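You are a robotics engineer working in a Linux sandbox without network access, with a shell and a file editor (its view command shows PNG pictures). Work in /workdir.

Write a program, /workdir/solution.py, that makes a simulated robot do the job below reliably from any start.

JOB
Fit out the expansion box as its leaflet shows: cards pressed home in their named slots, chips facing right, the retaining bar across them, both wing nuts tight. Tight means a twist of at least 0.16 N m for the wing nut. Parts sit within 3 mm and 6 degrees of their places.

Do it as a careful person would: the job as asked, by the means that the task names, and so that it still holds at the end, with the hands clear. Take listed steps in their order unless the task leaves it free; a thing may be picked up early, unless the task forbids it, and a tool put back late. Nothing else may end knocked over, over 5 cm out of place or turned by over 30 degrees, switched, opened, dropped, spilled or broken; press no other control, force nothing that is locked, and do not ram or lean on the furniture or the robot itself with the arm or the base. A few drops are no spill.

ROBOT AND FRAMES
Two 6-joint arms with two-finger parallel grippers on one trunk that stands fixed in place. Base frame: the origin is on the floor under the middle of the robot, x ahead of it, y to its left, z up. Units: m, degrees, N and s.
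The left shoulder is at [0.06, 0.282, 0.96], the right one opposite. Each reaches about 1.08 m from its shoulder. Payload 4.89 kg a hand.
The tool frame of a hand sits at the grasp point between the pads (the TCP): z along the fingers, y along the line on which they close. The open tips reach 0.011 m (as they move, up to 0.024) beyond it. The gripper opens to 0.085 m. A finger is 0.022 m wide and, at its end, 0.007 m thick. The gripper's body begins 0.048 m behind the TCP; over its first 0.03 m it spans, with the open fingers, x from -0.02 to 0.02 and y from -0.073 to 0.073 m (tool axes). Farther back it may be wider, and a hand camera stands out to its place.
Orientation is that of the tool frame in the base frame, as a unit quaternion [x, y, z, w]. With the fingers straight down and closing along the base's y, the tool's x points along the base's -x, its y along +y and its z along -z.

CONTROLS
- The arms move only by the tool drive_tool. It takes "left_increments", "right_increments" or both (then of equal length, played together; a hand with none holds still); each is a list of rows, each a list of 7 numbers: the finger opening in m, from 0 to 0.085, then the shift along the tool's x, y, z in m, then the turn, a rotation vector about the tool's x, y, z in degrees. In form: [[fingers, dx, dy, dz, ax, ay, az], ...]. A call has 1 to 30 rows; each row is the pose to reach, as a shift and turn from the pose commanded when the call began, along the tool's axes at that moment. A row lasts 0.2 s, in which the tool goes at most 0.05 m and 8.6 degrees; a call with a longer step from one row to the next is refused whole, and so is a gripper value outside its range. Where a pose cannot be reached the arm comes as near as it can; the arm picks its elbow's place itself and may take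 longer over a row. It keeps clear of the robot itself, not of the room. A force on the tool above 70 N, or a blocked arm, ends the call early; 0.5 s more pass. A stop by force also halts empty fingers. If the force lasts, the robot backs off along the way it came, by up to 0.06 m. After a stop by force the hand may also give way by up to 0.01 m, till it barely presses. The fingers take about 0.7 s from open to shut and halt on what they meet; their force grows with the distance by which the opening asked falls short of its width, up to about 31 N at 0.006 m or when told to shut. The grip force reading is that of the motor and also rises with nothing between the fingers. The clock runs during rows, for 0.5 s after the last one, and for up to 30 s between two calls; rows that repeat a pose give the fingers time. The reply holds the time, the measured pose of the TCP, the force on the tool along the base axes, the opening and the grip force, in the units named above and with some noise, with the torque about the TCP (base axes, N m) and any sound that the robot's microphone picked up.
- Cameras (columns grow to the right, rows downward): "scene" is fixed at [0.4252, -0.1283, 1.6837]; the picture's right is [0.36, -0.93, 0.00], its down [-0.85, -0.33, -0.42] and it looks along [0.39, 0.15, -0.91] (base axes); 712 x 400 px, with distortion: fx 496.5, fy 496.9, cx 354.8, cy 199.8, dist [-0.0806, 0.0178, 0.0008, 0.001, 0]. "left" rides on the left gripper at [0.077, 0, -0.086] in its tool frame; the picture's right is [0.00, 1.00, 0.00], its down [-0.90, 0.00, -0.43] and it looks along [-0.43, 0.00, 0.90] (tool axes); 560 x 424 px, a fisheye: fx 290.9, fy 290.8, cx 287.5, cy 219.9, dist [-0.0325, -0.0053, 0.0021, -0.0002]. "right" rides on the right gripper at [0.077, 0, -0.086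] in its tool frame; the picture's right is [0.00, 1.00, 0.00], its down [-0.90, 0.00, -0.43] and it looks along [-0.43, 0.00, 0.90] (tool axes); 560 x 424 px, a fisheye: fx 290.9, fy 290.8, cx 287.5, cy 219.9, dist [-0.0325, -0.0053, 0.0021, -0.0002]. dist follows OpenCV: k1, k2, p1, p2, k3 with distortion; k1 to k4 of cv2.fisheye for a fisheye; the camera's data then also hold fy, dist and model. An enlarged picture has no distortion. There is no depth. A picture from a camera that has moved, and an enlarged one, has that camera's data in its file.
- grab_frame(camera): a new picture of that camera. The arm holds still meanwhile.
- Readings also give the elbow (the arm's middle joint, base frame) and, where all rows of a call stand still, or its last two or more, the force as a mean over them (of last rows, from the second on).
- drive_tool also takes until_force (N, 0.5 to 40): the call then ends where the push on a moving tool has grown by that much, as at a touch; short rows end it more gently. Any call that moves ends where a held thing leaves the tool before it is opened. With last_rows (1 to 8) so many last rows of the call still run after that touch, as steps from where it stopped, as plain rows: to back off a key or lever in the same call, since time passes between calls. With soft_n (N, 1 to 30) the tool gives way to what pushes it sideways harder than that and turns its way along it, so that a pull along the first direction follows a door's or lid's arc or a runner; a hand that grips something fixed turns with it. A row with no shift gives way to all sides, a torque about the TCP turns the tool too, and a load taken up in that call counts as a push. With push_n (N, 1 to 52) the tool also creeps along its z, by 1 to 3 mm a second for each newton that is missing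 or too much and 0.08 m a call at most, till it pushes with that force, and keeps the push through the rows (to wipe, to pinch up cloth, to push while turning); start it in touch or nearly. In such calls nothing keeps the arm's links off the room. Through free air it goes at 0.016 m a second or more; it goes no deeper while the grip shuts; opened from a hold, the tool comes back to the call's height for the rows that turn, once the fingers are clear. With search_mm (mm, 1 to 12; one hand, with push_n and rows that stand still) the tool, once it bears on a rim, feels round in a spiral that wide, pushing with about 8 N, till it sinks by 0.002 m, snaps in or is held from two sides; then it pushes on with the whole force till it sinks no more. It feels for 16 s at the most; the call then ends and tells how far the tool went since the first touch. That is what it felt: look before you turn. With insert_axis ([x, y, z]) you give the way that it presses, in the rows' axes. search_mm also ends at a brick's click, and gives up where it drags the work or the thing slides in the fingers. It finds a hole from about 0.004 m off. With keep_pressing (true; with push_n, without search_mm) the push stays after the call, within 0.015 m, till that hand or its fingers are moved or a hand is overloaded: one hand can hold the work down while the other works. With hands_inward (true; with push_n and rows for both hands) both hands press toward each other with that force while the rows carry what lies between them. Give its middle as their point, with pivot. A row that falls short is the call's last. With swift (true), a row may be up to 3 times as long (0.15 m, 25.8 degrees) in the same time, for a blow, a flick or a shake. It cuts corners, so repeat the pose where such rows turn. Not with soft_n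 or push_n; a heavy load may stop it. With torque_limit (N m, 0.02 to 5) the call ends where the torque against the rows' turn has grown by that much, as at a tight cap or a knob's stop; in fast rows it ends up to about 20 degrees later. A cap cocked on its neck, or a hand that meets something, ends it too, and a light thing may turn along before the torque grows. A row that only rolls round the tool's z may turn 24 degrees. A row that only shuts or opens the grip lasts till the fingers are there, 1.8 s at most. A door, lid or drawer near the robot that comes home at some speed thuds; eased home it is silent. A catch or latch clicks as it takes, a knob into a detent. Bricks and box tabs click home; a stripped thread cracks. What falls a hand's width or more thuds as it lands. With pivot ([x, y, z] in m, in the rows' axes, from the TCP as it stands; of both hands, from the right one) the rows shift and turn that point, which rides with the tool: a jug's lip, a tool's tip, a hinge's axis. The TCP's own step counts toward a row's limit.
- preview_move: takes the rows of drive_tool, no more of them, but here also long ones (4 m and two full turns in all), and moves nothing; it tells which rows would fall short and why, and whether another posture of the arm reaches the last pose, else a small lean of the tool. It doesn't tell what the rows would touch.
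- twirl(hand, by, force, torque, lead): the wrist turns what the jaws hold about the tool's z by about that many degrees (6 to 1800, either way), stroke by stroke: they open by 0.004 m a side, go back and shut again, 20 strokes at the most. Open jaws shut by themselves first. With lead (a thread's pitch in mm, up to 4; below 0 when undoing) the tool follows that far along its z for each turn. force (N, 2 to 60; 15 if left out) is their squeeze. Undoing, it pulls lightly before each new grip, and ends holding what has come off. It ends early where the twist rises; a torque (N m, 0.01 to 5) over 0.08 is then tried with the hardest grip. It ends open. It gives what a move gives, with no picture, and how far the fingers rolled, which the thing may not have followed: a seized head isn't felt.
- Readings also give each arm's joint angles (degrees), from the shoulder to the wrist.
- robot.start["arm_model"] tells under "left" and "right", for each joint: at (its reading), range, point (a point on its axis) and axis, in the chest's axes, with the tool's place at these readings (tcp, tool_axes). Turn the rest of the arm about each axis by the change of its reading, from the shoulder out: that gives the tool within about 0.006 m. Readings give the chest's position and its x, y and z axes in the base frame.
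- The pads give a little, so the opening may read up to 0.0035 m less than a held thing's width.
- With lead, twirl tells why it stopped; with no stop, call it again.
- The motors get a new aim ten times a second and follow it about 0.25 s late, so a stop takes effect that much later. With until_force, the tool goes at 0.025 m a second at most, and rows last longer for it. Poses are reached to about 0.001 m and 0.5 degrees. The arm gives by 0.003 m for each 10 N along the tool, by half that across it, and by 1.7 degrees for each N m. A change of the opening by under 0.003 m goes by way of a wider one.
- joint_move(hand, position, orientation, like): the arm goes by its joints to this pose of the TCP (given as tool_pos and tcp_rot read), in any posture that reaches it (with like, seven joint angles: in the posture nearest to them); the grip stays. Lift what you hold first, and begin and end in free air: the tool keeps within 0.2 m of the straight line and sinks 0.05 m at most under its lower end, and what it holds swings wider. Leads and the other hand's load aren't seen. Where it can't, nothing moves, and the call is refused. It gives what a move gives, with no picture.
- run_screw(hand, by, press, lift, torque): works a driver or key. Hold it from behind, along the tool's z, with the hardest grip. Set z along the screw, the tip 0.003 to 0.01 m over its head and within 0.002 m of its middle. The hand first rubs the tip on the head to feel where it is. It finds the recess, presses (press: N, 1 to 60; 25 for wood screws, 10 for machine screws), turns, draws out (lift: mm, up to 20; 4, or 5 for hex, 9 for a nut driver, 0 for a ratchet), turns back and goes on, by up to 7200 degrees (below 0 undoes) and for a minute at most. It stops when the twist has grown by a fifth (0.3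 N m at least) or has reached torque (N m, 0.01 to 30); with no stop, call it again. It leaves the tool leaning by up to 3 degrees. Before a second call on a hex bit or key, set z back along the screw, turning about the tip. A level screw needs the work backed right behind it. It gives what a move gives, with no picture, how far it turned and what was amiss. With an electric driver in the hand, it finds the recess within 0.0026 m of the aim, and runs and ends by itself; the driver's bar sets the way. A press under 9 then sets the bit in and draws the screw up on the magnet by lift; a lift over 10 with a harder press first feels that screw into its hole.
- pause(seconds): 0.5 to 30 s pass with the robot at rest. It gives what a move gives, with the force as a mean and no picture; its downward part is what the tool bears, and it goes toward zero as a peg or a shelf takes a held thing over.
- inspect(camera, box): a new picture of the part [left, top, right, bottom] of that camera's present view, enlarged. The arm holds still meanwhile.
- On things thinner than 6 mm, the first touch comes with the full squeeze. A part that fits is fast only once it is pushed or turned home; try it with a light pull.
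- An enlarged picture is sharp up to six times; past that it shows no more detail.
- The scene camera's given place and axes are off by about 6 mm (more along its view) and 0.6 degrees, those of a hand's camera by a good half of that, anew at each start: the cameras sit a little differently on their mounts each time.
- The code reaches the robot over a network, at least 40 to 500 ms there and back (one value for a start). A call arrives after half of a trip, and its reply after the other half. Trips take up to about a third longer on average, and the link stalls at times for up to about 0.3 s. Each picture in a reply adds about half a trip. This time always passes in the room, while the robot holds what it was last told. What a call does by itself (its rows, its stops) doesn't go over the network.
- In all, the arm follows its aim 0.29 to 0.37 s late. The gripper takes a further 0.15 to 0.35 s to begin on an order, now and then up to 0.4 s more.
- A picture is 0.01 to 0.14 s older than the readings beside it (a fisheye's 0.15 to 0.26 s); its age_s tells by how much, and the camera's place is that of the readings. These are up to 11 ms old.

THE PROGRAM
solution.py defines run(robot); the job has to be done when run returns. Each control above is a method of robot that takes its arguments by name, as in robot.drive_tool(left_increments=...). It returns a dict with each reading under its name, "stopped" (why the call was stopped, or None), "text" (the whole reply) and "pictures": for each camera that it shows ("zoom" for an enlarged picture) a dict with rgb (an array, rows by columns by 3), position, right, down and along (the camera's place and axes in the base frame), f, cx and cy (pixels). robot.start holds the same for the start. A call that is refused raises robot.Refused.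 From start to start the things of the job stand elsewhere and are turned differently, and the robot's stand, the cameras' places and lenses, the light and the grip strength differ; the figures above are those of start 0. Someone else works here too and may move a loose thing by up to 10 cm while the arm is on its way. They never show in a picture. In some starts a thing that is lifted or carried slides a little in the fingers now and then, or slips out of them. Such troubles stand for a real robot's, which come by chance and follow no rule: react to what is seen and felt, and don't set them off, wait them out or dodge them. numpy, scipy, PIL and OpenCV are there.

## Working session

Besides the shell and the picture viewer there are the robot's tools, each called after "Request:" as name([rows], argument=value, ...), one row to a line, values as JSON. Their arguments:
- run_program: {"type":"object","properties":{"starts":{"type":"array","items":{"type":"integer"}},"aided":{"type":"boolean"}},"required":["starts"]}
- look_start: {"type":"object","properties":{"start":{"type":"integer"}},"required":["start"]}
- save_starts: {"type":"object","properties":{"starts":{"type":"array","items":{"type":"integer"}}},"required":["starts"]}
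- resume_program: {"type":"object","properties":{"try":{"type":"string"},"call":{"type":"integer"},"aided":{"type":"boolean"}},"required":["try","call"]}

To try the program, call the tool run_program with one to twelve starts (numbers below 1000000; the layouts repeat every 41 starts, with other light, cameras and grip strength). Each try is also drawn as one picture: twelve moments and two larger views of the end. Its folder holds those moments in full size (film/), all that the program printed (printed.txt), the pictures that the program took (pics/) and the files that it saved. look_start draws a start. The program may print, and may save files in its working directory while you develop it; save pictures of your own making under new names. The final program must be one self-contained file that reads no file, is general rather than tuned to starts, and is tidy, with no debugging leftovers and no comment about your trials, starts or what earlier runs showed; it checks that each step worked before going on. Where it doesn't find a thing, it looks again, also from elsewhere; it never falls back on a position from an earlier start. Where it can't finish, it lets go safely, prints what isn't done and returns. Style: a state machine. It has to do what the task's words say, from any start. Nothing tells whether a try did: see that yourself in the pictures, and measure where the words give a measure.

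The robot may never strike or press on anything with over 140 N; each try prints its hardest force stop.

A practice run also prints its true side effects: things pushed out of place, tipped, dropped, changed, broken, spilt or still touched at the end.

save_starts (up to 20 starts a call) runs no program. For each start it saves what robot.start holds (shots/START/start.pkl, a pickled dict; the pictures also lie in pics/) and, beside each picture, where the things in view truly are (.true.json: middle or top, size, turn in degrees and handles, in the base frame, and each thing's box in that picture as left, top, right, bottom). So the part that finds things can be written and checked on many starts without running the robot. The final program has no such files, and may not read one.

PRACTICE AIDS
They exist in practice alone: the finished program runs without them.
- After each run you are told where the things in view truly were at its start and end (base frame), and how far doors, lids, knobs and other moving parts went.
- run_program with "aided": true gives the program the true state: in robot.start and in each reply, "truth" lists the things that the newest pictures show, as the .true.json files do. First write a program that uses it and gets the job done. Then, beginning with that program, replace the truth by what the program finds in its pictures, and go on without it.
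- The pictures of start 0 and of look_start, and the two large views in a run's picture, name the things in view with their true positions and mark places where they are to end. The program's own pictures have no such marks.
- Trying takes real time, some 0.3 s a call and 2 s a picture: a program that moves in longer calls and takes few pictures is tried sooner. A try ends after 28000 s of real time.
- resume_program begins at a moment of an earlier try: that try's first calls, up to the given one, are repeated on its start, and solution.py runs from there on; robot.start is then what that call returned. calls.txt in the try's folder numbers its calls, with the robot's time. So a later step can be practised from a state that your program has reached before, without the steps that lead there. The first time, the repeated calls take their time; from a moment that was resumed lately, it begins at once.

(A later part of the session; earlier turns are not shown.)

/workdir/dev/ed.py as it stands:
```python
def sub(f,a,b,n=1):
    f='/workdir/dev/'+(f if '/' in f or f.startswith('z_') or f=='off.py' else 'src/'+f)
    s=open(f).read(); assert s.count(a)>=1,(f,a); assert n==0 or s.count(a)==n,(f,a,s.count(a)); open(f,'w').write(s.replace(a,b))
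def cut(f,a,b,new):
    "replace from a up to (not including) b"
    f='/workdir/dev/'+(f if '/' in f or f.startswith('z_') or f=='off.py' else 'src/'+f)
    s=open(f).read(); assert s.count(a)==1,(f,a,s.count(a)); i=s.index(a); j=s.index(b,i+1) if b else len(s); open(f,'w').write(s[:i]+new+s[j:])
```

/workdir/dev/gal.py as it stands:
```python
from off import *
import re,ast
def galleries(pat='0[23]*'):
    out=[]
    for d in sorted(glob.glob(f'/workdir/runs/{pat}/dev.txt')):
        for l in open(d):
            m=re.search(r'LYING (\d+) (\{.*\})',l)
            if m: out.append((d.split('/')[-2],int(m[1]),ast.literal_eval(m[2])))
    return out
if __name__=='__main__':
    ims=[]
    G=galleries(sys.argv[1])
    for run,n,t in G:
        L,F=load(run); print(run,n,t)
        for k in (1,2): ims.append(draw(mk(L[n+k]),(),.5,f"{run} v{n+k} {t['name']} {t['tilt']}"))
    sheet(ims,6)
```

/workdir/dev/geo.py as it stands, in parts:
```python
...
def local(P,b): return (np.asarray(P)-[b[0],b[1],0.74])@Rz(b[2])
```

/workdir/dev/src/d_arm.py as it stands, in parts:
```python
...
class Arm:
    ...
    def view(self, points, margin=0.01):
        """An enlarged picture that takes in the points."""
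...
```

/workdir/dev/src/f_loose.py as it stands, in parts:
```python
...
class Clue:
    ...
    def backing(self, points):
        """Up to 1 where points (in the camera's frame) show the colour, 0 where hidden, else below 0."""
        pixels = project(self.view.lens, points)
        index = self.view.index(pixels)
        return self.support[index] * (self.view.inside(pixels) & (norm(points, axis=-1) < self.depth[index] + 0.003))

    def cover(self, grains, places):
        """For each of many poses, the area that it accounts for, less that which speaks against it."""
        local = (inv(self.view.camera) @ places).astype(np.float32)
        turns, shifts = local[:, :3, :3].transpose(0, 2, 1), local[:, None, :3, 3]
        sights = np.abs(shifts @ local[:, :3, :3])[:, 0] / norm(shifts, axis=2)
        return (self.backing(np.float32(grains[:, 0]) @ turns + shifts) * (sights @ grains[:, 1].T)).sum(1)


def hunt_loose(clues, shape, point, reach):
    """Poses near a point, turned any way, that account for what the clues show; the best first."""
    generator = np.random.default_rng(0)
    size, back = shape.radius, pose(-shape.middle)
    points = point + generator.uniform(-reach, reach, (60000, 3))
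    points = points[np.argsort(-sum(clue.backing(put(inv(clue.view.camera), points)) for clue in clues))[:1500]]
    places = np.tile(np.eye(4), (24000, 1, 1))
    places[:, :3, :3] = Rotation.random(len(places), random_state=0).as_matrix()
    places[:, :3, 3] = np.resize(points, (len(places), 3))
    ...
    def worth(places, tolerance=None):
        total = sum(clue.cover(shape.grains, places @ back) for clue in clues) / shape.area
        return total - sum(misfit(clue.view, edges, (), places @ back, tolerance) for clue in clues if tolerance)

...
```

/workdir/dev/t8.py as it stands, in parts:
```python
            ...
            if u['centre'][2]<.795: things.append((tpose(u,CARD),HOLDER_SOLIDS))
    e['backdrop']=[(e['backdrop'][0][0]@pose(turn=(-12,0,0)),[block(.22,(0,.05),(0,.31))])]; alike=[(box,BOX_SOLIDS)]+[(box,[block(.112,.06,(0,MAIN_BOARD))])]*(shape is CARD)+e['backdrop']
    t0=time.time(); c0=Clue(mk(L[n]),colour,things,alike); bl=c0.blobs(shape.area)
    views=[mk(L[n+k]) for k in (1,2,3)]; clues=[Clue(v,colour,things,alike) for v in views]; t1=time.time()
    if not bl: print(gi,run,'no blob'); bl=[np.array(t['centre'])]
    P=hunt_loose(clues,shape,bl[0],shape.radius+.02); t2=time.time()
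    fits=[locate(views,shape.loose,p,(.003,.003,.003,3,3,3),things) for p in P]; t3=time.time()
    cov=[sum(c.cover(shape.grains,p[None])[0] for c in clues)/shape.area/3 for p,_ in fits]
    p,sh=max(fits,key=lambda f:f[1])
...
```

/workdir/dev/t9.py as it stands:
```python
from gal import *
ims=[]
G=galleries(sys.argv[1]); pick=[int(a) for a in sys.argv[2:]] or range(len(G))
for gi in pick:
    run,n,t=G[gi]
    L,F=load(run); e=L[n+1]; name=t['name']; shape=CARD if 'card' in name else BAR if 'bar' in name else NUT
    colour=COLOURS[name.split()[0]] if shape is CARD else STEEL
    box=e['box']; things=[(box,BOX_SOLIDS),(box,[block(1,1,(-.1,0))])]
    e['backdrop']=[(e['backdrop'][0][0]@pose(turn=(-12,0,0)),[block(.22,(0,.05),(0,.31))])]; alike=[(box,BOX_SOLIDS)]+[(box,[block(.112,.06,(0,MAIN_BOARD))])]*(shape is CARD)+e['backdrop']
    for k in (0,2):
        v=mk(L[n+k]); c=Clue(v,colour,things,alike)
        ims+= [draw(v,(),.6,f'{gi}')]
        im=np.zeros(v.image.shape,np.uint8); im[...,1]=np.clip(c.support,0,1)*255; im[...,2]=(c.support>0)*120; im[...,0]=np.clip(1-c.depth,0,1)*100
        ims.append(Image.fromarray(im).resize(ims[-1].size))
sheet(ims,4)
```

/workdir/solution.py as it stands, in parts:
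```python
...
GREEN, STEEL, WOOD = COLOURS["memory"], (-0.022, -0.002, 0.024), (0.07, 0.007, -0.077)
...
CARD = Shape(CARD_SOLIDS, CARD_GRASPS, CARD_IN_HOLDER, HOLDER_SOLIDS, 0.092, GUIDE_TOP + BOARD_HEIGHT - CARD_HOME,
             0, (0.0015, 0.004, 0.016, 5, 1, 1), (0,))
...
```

View /workdir/view/a.png

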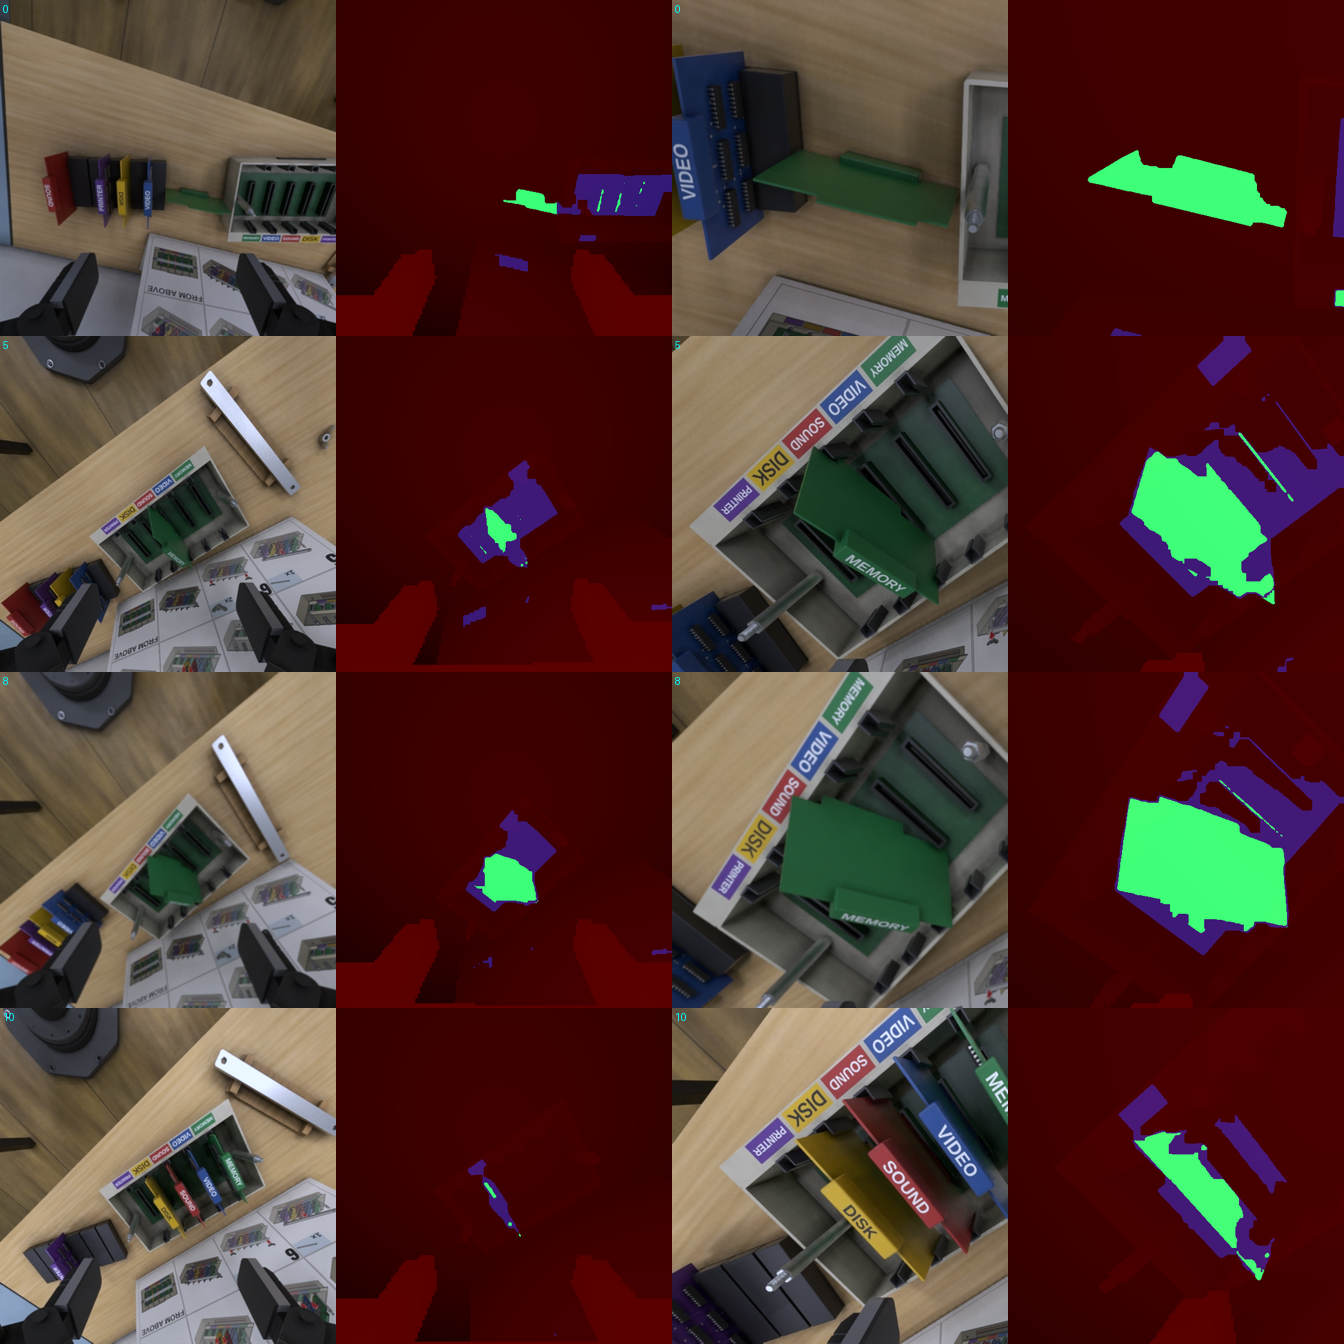

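```bash
cd /workdir/dev && python3 - <<'E'
from ed import *
sub('f_loose.py','''        """For each of many poses, the area that it accounts for, less that which speaks against it."""''','''        """For each of many poses, the solid angle that it accounts for, less that which speaks against it."""''')
sub('f_loose.py','''[:, 0] / norm(shifts, axis=2)
''','''[:, 0] / norm(shifts, axis=2) ** 3
''')
sub('f_loose.py','''        total = sum(clue.cover(shape.grains, places @ back) for clue in clues) / shape.area
''','''        total = sum(clue.cover(shape.grains, places @ back) * norm(point - clue.view.eye) ** 2 for clue in clues) / shape.area
''')
sub('./t8.py',"*(shape is CARD)","*(colour==GREEN)")
sub('./t9.py',"*(shape is CARD)","*(colour==GREEN)")
sub('./t8.py',"for k in (1,2,3)]","for k in eval(os.environ.get('V','1,2,3'))]")
sub('./t8.py',"cov=[sum(c.cover(shape.grains,p[None])[0] for c","cov=[sum(c.cover(shape.grains,p[None])[0]*.24**2 for c")
sub('./t8.py',"    P=hunt_loose(","    bl.sort(key=lambda b:norm(b-t['centre'])); P=hunt_loose(")
E
python3 t8.py '0[23]*' > /tmp/a.txt & V=2,3,4 python3 t8.py '0[23]*' >/tmp/b.txt; wait; cat /tmp/a.txt; echo; cat /tmp/b.txt
```

```text
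0 029_start10 memory card 180 blobs 1 [ 14.  13. -38.] err [-0.9  0.5  1.5] tilt 177 ['0.75/0.08/177', '0.67/0.08/175', '0.35/0.11/8', '0.23/0.11/21', '0.27/0.11/22'] 1.2 2.7 2.0s
1 029_start11 printer card 31 blobs 2 [ 12.  -6. -23.] err [ 0.2 -0.   0.8] tilt 31 ['0.83/0.26/31', '0.79/0.26/31', '0.39/0.26/21', '0.29/0.22/14', '0.33/0.22/12'] 1.1 3.0 1.8s
2 029_start13 memory card 137 blobs 1 [ 10.  -4. -18.] err [-1.2 -2.8  1.1] tilt 43 ['0.45/0.39/42', '0.47/0.38/43', '0.47/0.40/42', '0.46/0.39/43', '0.38/0.33/47'] 1.3 2.2 1.7s
3 029_start13 sound card 90 blobs 1 [ -3.  -1. -11.] err [-0.4  0.3 -0.9] tilt 90 ['0.79/0.28/90', '0.66/0.27/86', '0.41/0.30/66', '0.82/0.27/90', '0.50/0.27/93'] 1.1 2.5 2.0s
4 029_start15 memory card 146 blobs 1 [-10.  -8. -46.] err [ 0.8 -0.7  0.4] tilt 146 ['0.48/0.17/34', '0.81/0.10/146', '0.40/0.12/18', '0.81/0.11/147', '0.42/0.14/21'] 1.2 2.5 1.9s
5 029_start2 memory card 27 blobs 1 [ -5. -16. -58.] err [-4.6 -0.7  2.3] tilt 22 ['0.50/0.27/22', '0.46/0.27/20', '0.39/0.30/8', '0.37/0.30/14', '0.39/0.29/8'] 1.2 2.3 1.9s
6 029_start3 memory card 86 blobs 1 [-3. -1.  4.] err [0.4 0.7 0.3] tilt 86 ['0.64/0.33/82', '0.40/0.24/54', '0.58/0.31/80', '0.83/0.29/86', '0.39/0.26/49'] 1.1 2.9 1.6s
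7 029_start7 memory card 110 blobs 1 [ 15.  -9. -35.] err [-0.4 -0.2 -0.1] tilt 110 ['0.82/0.20/110', '0.27/0.28/65', '0.35/0.31/70', '0.27/0.30/61', '0.30/0.27/74'] 1.2 2.8 1.5s
8 029_start8 memory card 41 blobs 1 [ 10. -18. -46.] err [-0.3  0.1  0.2] tilt 40 ['0.62/0.52/40', '0.56/0.52/40', '0.40/0.51/38', '0.31/0.53/33', '0.27/0.53/28'] 1.4 2.5 1.5s
9 030_start10 wing nut 122 blobs 2 [ 1. -0. -5.] err [0.6 0.2 1. ] tilt 132 ['0.82/1.02/132', '0.81/1.01/133', '0.74/1.04/139', '0.69/1.05/140', '0.69/0.99/138'] 1.6 2.8 1.5s
10 030_start22 disk card 0 blobs 1 [ 13.  -7. -56.] err [-1.2  1.   4.2] tilt 2 ['0.58/0.32/2', '0.49/0.36/1', '0.44/0.28/8', '0.40/0.34/13', '0.35/0.31/17'] 1.2 2.9 2.2s
11 030_start22 printer card 28 blobs 2 [ 13. -14. -69.] err [ 0.2 -0.  -0.3] tilt 28 ['0.88/0.15/28', '0.86/0.14/28', '0.52/0.12/17', '0.43/0.13/22', '0.50/0.14/18'] 1.0 2.6 1.8s
12 032_start20 printer card 162 blobs 2 [-4.  1.  7.] err [ 0.1 -0.3 -2.3] tilt 17 ['0.55/0.32/18', '0.55/0.33/19', '0.57/0.32/16', '0.59/0.34/17', '0.59/0.34/17'] 1.0 1.8 1.2s

0 029_start10 memory card 180 blobs 1 [ 14.  13. -38.] err [-0.6 -0.4  1.4] tilt 180 ['0.90/0.07/180', '0.64/0.07/178', '0.33/0.07/9', '0.51/0.07/165', '0.34/0.07/3'] 1.2 2.7 1.6s
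1 029_start11 printer card 31 blobs 2 [ 12.  -6. -23.] err [-1.  -1.1  2.6] tilt 23 ['0.46/0.16/23', '0.38/0.15/20', '0.28/0.16/17', '0.30/0.12/13', '0.24/0.16/14'] 1.1 2.8 1.0s
2 029_start13 memory card 137 blobs 1 [ 10.  -4. -18.] err [-0.  -0.4 -0.5] tilt 137 ['0.47/0.35/43', '0.45/0.37/43', '0.92/0.23/137', '0.49/0.29/49', '0.38/0.33/45'] 1.3 2.6 2.0s
3 029_start13 sound card 90 blobs 1 [ -3.  -1. -11.] err [-0.4  0.1 -1.8] tilt 90 ['0.77/0.27/92', '0.82/0.26/90', '0.54/0.28/82', '0.52/0.26/82', '0.52/0.25/95'] 1.1 2.8 1.6s
4 029_start15 memory card 146 blobs 1 [-10.  -8. -46.] err [ 0.8 -0.7  0.3] tilt 146 ['0.89/0.11/146', '0.53/0.15/34', '0.51/0.15/34', '0.82/0.10/146', '0.41/0.15/36'] 1.1 2.7 1.8s
5 029_start2 memory card 27 blobs 1 [ -5. -16. -58.] err [ 0.  -0.2  0.3] tilt 27 ['0.94/0.21/27', '0.46/0.22/22', '0.43/0.23/13', '0.63/0.21/26', '0.49/0.23/7'] 1.2 2.8 1.4s
6 029_start3 memory card 86 blobs 1 [-3. -1.  4.] err [-0.   0.6  0.3] tilt 85 ['0.79/0.23/85', '0.58/0.22/79', '0.50/0.22/78', '0.37/0.23/80', '0.43/0.21/83'] 1.1 2.3 1.6s
7 029_start7 memory card 110 blobs 1 [ 15.  -9. -35.] err [-0.3 -0.2 -0.3] tilt 110 ['0.35/0.18/71', '0.84/0.13/110', '0.33/0.18/72', '0.74/0.12/110', '0.33/0.17/75'] 1.3 2.6 1.3s
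8 029_start8 memory card 41 blobs 1 [ 10. -18. -46.] err [-0.2  0.1  0.5] tilt 40 ['0.59/0.35/40', '0.50/0.34/40', '0.31/0.35/36', '0.24/0.35/36', '0.26/0.34/35'] 1.3 2.1 1.6s
9 030_start10 wing nut 122 blobs 2 [ 1. -0. -5.] err [0.4 0.2 1.6] tilt 131 ['0.71/0.67/133', '0.79/0.65/131', '0.71/0.67/140', '0.66/0.63/146', '0.76/0.66/138'] 1.4 2.2 1.3s
10 030_start22 disk card 0 blobs 1 [ 13.  -7. -56.] err [-0.   0.6  0.1] tilt 0 ['0.96/0.29/0', '0.47/0.32/3', '0.46/0.32/4', '0.53/0.28/9', '0.75/0.30/1'] 1.1 2.4 1.3s
11 030_start22 printer card 28 blobs 2 [ 13. -14. -69.] err [ 0.1 -0.1 -0.2] tilt 28 ['0.90/0.13/28', '0.93/0.13/28', '0.91/0.13/27', '0.54/0.11/12', '0.51/0.13/11'] 1.0 2.2 1.4s
12 032_start20 printer card 162 blobs 2 [-4.  1.  7.] err [ 0.1 -0.2 -1.7] tilt 17 ['0.61/0.31/17', '0.56/0.30/17', '0.58/0.26/13', '0.55/0.32/18', '0.52/0.30/16'] 1.1 2.4 2.0s
```

```bash
cd /workdir/dev && python3 - <<'E'
from ed import *
cut('f_loose.py','        turns, shifts = local[:, :3, :3].transpose(0, 2, 1), local[:, None, :3, 3]','def hunt_loose','''        points = np.float32(grains[:, 0]) @ local[:, :3, :3].transpose(0, 2, 1) + local[:, None, :3, 3]
        middles = points.mean(1, keepdims=True)
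        sights = np.abs(middles @ local[:, :3, :3])[:, 0] / norm(middles, axis=2) ** 3
        return (self.backing(points) * (sights @ grains[:, 1].T)).sum(1)


''')
E
python3 t8.py '0[23]*' > /tmp/a.txt & V=2,3,4 python3 t8.py '0[23]*' >/tmp/b.txt; wait; cat /tmp/a.txt; echo; cat /tmp/b.txt
```

```text
0 029_start10 memory card 180 blobs 1 [ 14.  13. -38.] err [-0.4 -0.3  0.3] tilt 180 ['0.83/0.11/179', '0.85/0.10/180', '0.53/0.11/179', '0.53/0.10/166', '0.53/0.10/167'] 1.1 2.9 1.9s
1 029_start11 printer card 31 blobs 2 [ 12.  -6. -23.] err [ 0.2 -0.   0.9] tilt 31 ['0.84/0.20/31', '0.78/0.20/31', '0.57/0.20/31', '0.73/0.20/31', '0.48/0.19/32'] 1.0 2.7 30.4s
2 029_start13 memory card 137 blobs 1 [ 10.  -4. -18.] err [-0.1 -0.2 -0.4] tilt 137 ['0.84/0.29/137', '0.89/0.29/137', '0.59/0.30/43', '0.53/0.34/43', '0.45/0.27/49'] 1.6 4.4 3.5s
3 029_start13 sound card 90 blobs 1 [ -3.  -1. -11.] err [-0.4  0.3 -1.1] tilt 90 ['0.91/0.29/90', '0.73/0.28/90', '0.48/0.29/91', '0.50/0.29/91', '0.46/0.28/89'] 1.4 4.7 2.5s
4 029_start15 memory card 146 blobs 1 [-10.  -8. -46.] err [ 0.8 -0.6  0.1] tilt 146 ['0.82/0.13/146', '0.88/0.14/146', '0.52/0.12/34', '0.71/0.13/146', '0.50/0.13/32'] 1.9 4.7 3.1s
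5 029_start2 memory card 27 blobs 1 [ -5. -16. -58.] err [-0.  -0.1  0.2] tilt 27 ['0.88/0.21/27', '0.54/0.20/23', '0.33/0.23/26', '0.35/0.24/27', '0.56/0.20/153'] 1.7 4.2 2.8s
6 029_start3 memory card 86 blobs 1 [-3. -1.  4.] err [-0.2  0.8  3.4] tilt 84 ['0.49/0.24/74', '0.46/0.30/64', '0.34/0.21/64', '0.62/0.30/82', '0.74/0.27/84'] 1.6 5.2 2.7s
7 029_start7 memory card 110 blobs 1 [ 15.  -9. -35.] err [-0.5 -0.1 -0. ] tilt 110 ['0.82/0.24/110', '0.72/0.24/110', '0.50/0.24/109', '0.48/0.24/111', '0.45/0.23/108'] 1.7 4.4 3.0s
8 029_start8 memory card 41 blobs 1 [ 10. -18. -46.] err [-0.4 -0.2 -0.7] tilt 40 ['0.55/0.43/40', '0.50/0.43/41', '0.55/0.42/41', '0.38/0.44/37', '0.30/0.41/41'] 1.9 4.2 2.9s
9 030_start10 wing nut 122 blobs 2 [ 1. -0. -5.] err [0.8 0.3 0.6] tilt 131 ['0.83/0.99/131', '0.74/1.03/137', '0.77/0.98/129', '0.79/0.98/133', '0.69/1.04/143'] 2.0 3.6 1.7s
10 030_start22 disk card 0 blobs 1 [ 13.  -7. -56.] err [-0.2  0.5  0.1] tilt 0 ['0.94/0.22/0', '0.90/0.22/1', '0.47/0.22/12', '0.36/0.23/20', '0.44/0.22/9'] 1.6 4.0 2.4s
11 030_start22 printer card 28 blobs 2 [ 13. -14. -69.] err [ 0.2 -0.  -0.2] tilt 28 ['0.88/0.10/28', '0.87/0.10/28', '0.43/0.09/12', '0.47/0.10/36', '0.41/0.08/6'] 1.4 4.1 2.1s
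12 032_start20 printer card 162 blobs 2 [-4.  1.  7.] err [ 0.5 -0.3 -0.6] tilt 162 ['0.93/0.26/162', '0.72/0.26/163', '0.66/0.25/17', '0.56/0.24/19', '0.43/0.22/99'] 1.2 4.5 2.3s

0 029_start10 memory card 180 blobs 1 [ 14.  13. -38.] err [-0.5 -0.4  1.2] tilt 180 ['0.95/0.09/180', '0.82/0.09/180', '0.55/0.08/172', '0.48/0.08/166', '0.40/0.09/152'] 1.1 2.8 1.6s
1 029_start11 printer card 31 blobs 2 [ 12.  -6. -23.] err [0.2 0.1 1.3] tilt 31 ['0.80/0.12/31', '0.85/0.13/31', '0.84/0.13/31', '0.46/0.11/23', '0.52/0.12/28'] 1.0 2.8 30.1s
2 029_start13 memory card 137 blobs 1 [ 10.  -4. -18.] err [-0.  -0.4 -0.6] tilt 137 ['0.92/0.28/137', '0.86/0.27/137', '0.51/0.31/43', '0.53/0.29/46', '0.39/0.29/43'] 1.6 4.6 3.7s
3 029_start13 sound card 90 blobs 1 [ -3.  -1. -11.] err [-0.4  0.2 -1.2] tilt 91 ['0.81/0.28/90', '0.82/0.27/91', '0.58/0.28/88', '0.61/0.28/86', '0.66/0.28/87'] 1.5 4.4 2.9s
4 029_start15 memory card 146 blobs 1 [-10.  -8. -46.] err [ 0.7 -0.7  0.2] tilt 146 ['0.89/0.13/146', '0.81/0.13/146', '0.54/0.12/34', '0.51/0.12/34', '0.45/0.10/30'] 2.1 5.0 3.4s
5 029_start2 memory card 27 blobs 1 [ -5. -16. -58.] err [-15.9  -2.1  -5.2] tilt 65 ['0.44/0.17/17', '0.41/0.18/23', '0.46/0.18/65', '0.46/0.17/65', '0.32/0.19/56'] 1.9 3.9 2.6s
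6 029_start3 memory card 86 blobs 1 [-3. -1.  4.] err [0.2 0.6 0.2] tilt 85 ['0.83/0.21/85', '0.78/0.22/84', '0.57/0.21/93', '0.48/0.19/84', '0.43/0.19/70'] 1.8 4.3 2.4s
7 029_start7 memory card 110 blobs 1 [ 15.  -9. -35.] err [-0.4 -0.2 -0.1] tilt 110 ['0.83/0.16/110', '0.74/0.15/110', '0.60/0.16/111', '0.57/0.15/110', '0.34/0.14/75'] 1.8 4.4 1.9s
8 029_start8 memory card 41 blobs 1 [ 10. -18. -46.] err [-0.1 -0.2 -0.1] tilt 41 ['0.55/0.29/41', '0.52/0.29/40', '0.34/0.29/141', '0.40/0.29/41', '0.27/0.26/138'] 1.8 3.7 3.0s
9 030_start10 wing nut 122 blobs 2 [ 1. -0. -5.] err [0.9 0.4 0.4] tilt 134 ['0.67/0.67/134', '0.77/0.64/133', '0.78/0.63/134', '0.76/0.59/136', '0.69/0.64/143'] 2.0 4.7 1.3s
10 030_start22 disk card 0 blobs 1 [ 13.  -7. -56.] err [0.  0.7 0.1] tilt 0 ['0.92/0.20/0', '0.96/0.20/0', '0.78/0.19/3', '0.49/0.19/19', '0.59/0.20/2'] 1.5 4.1 2.1s
11 030_start22 printer card 28 blobs 2 [ 13. -14. -69.] err [ 0.1 -0.  -0.3] tilt 28 ['0.90/0.09/28', '0.60/0.10/34', '0.58/0.09/11', '0.51/0.09/11', '0.52/0.09/10'] 1.5 3.5 2.5s
12 032_start20 printer card 162 blobs 2 [-4.  1.  7.] err [ 0.4 -0.2 -0.9] tilt 162 ['0.85/0.24/162', '0.61/0.24/17', '0.62/0.24/17', '0.69/0.24/163', '0.47/0.19/158'] 1.6 3.8 2.8s
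```

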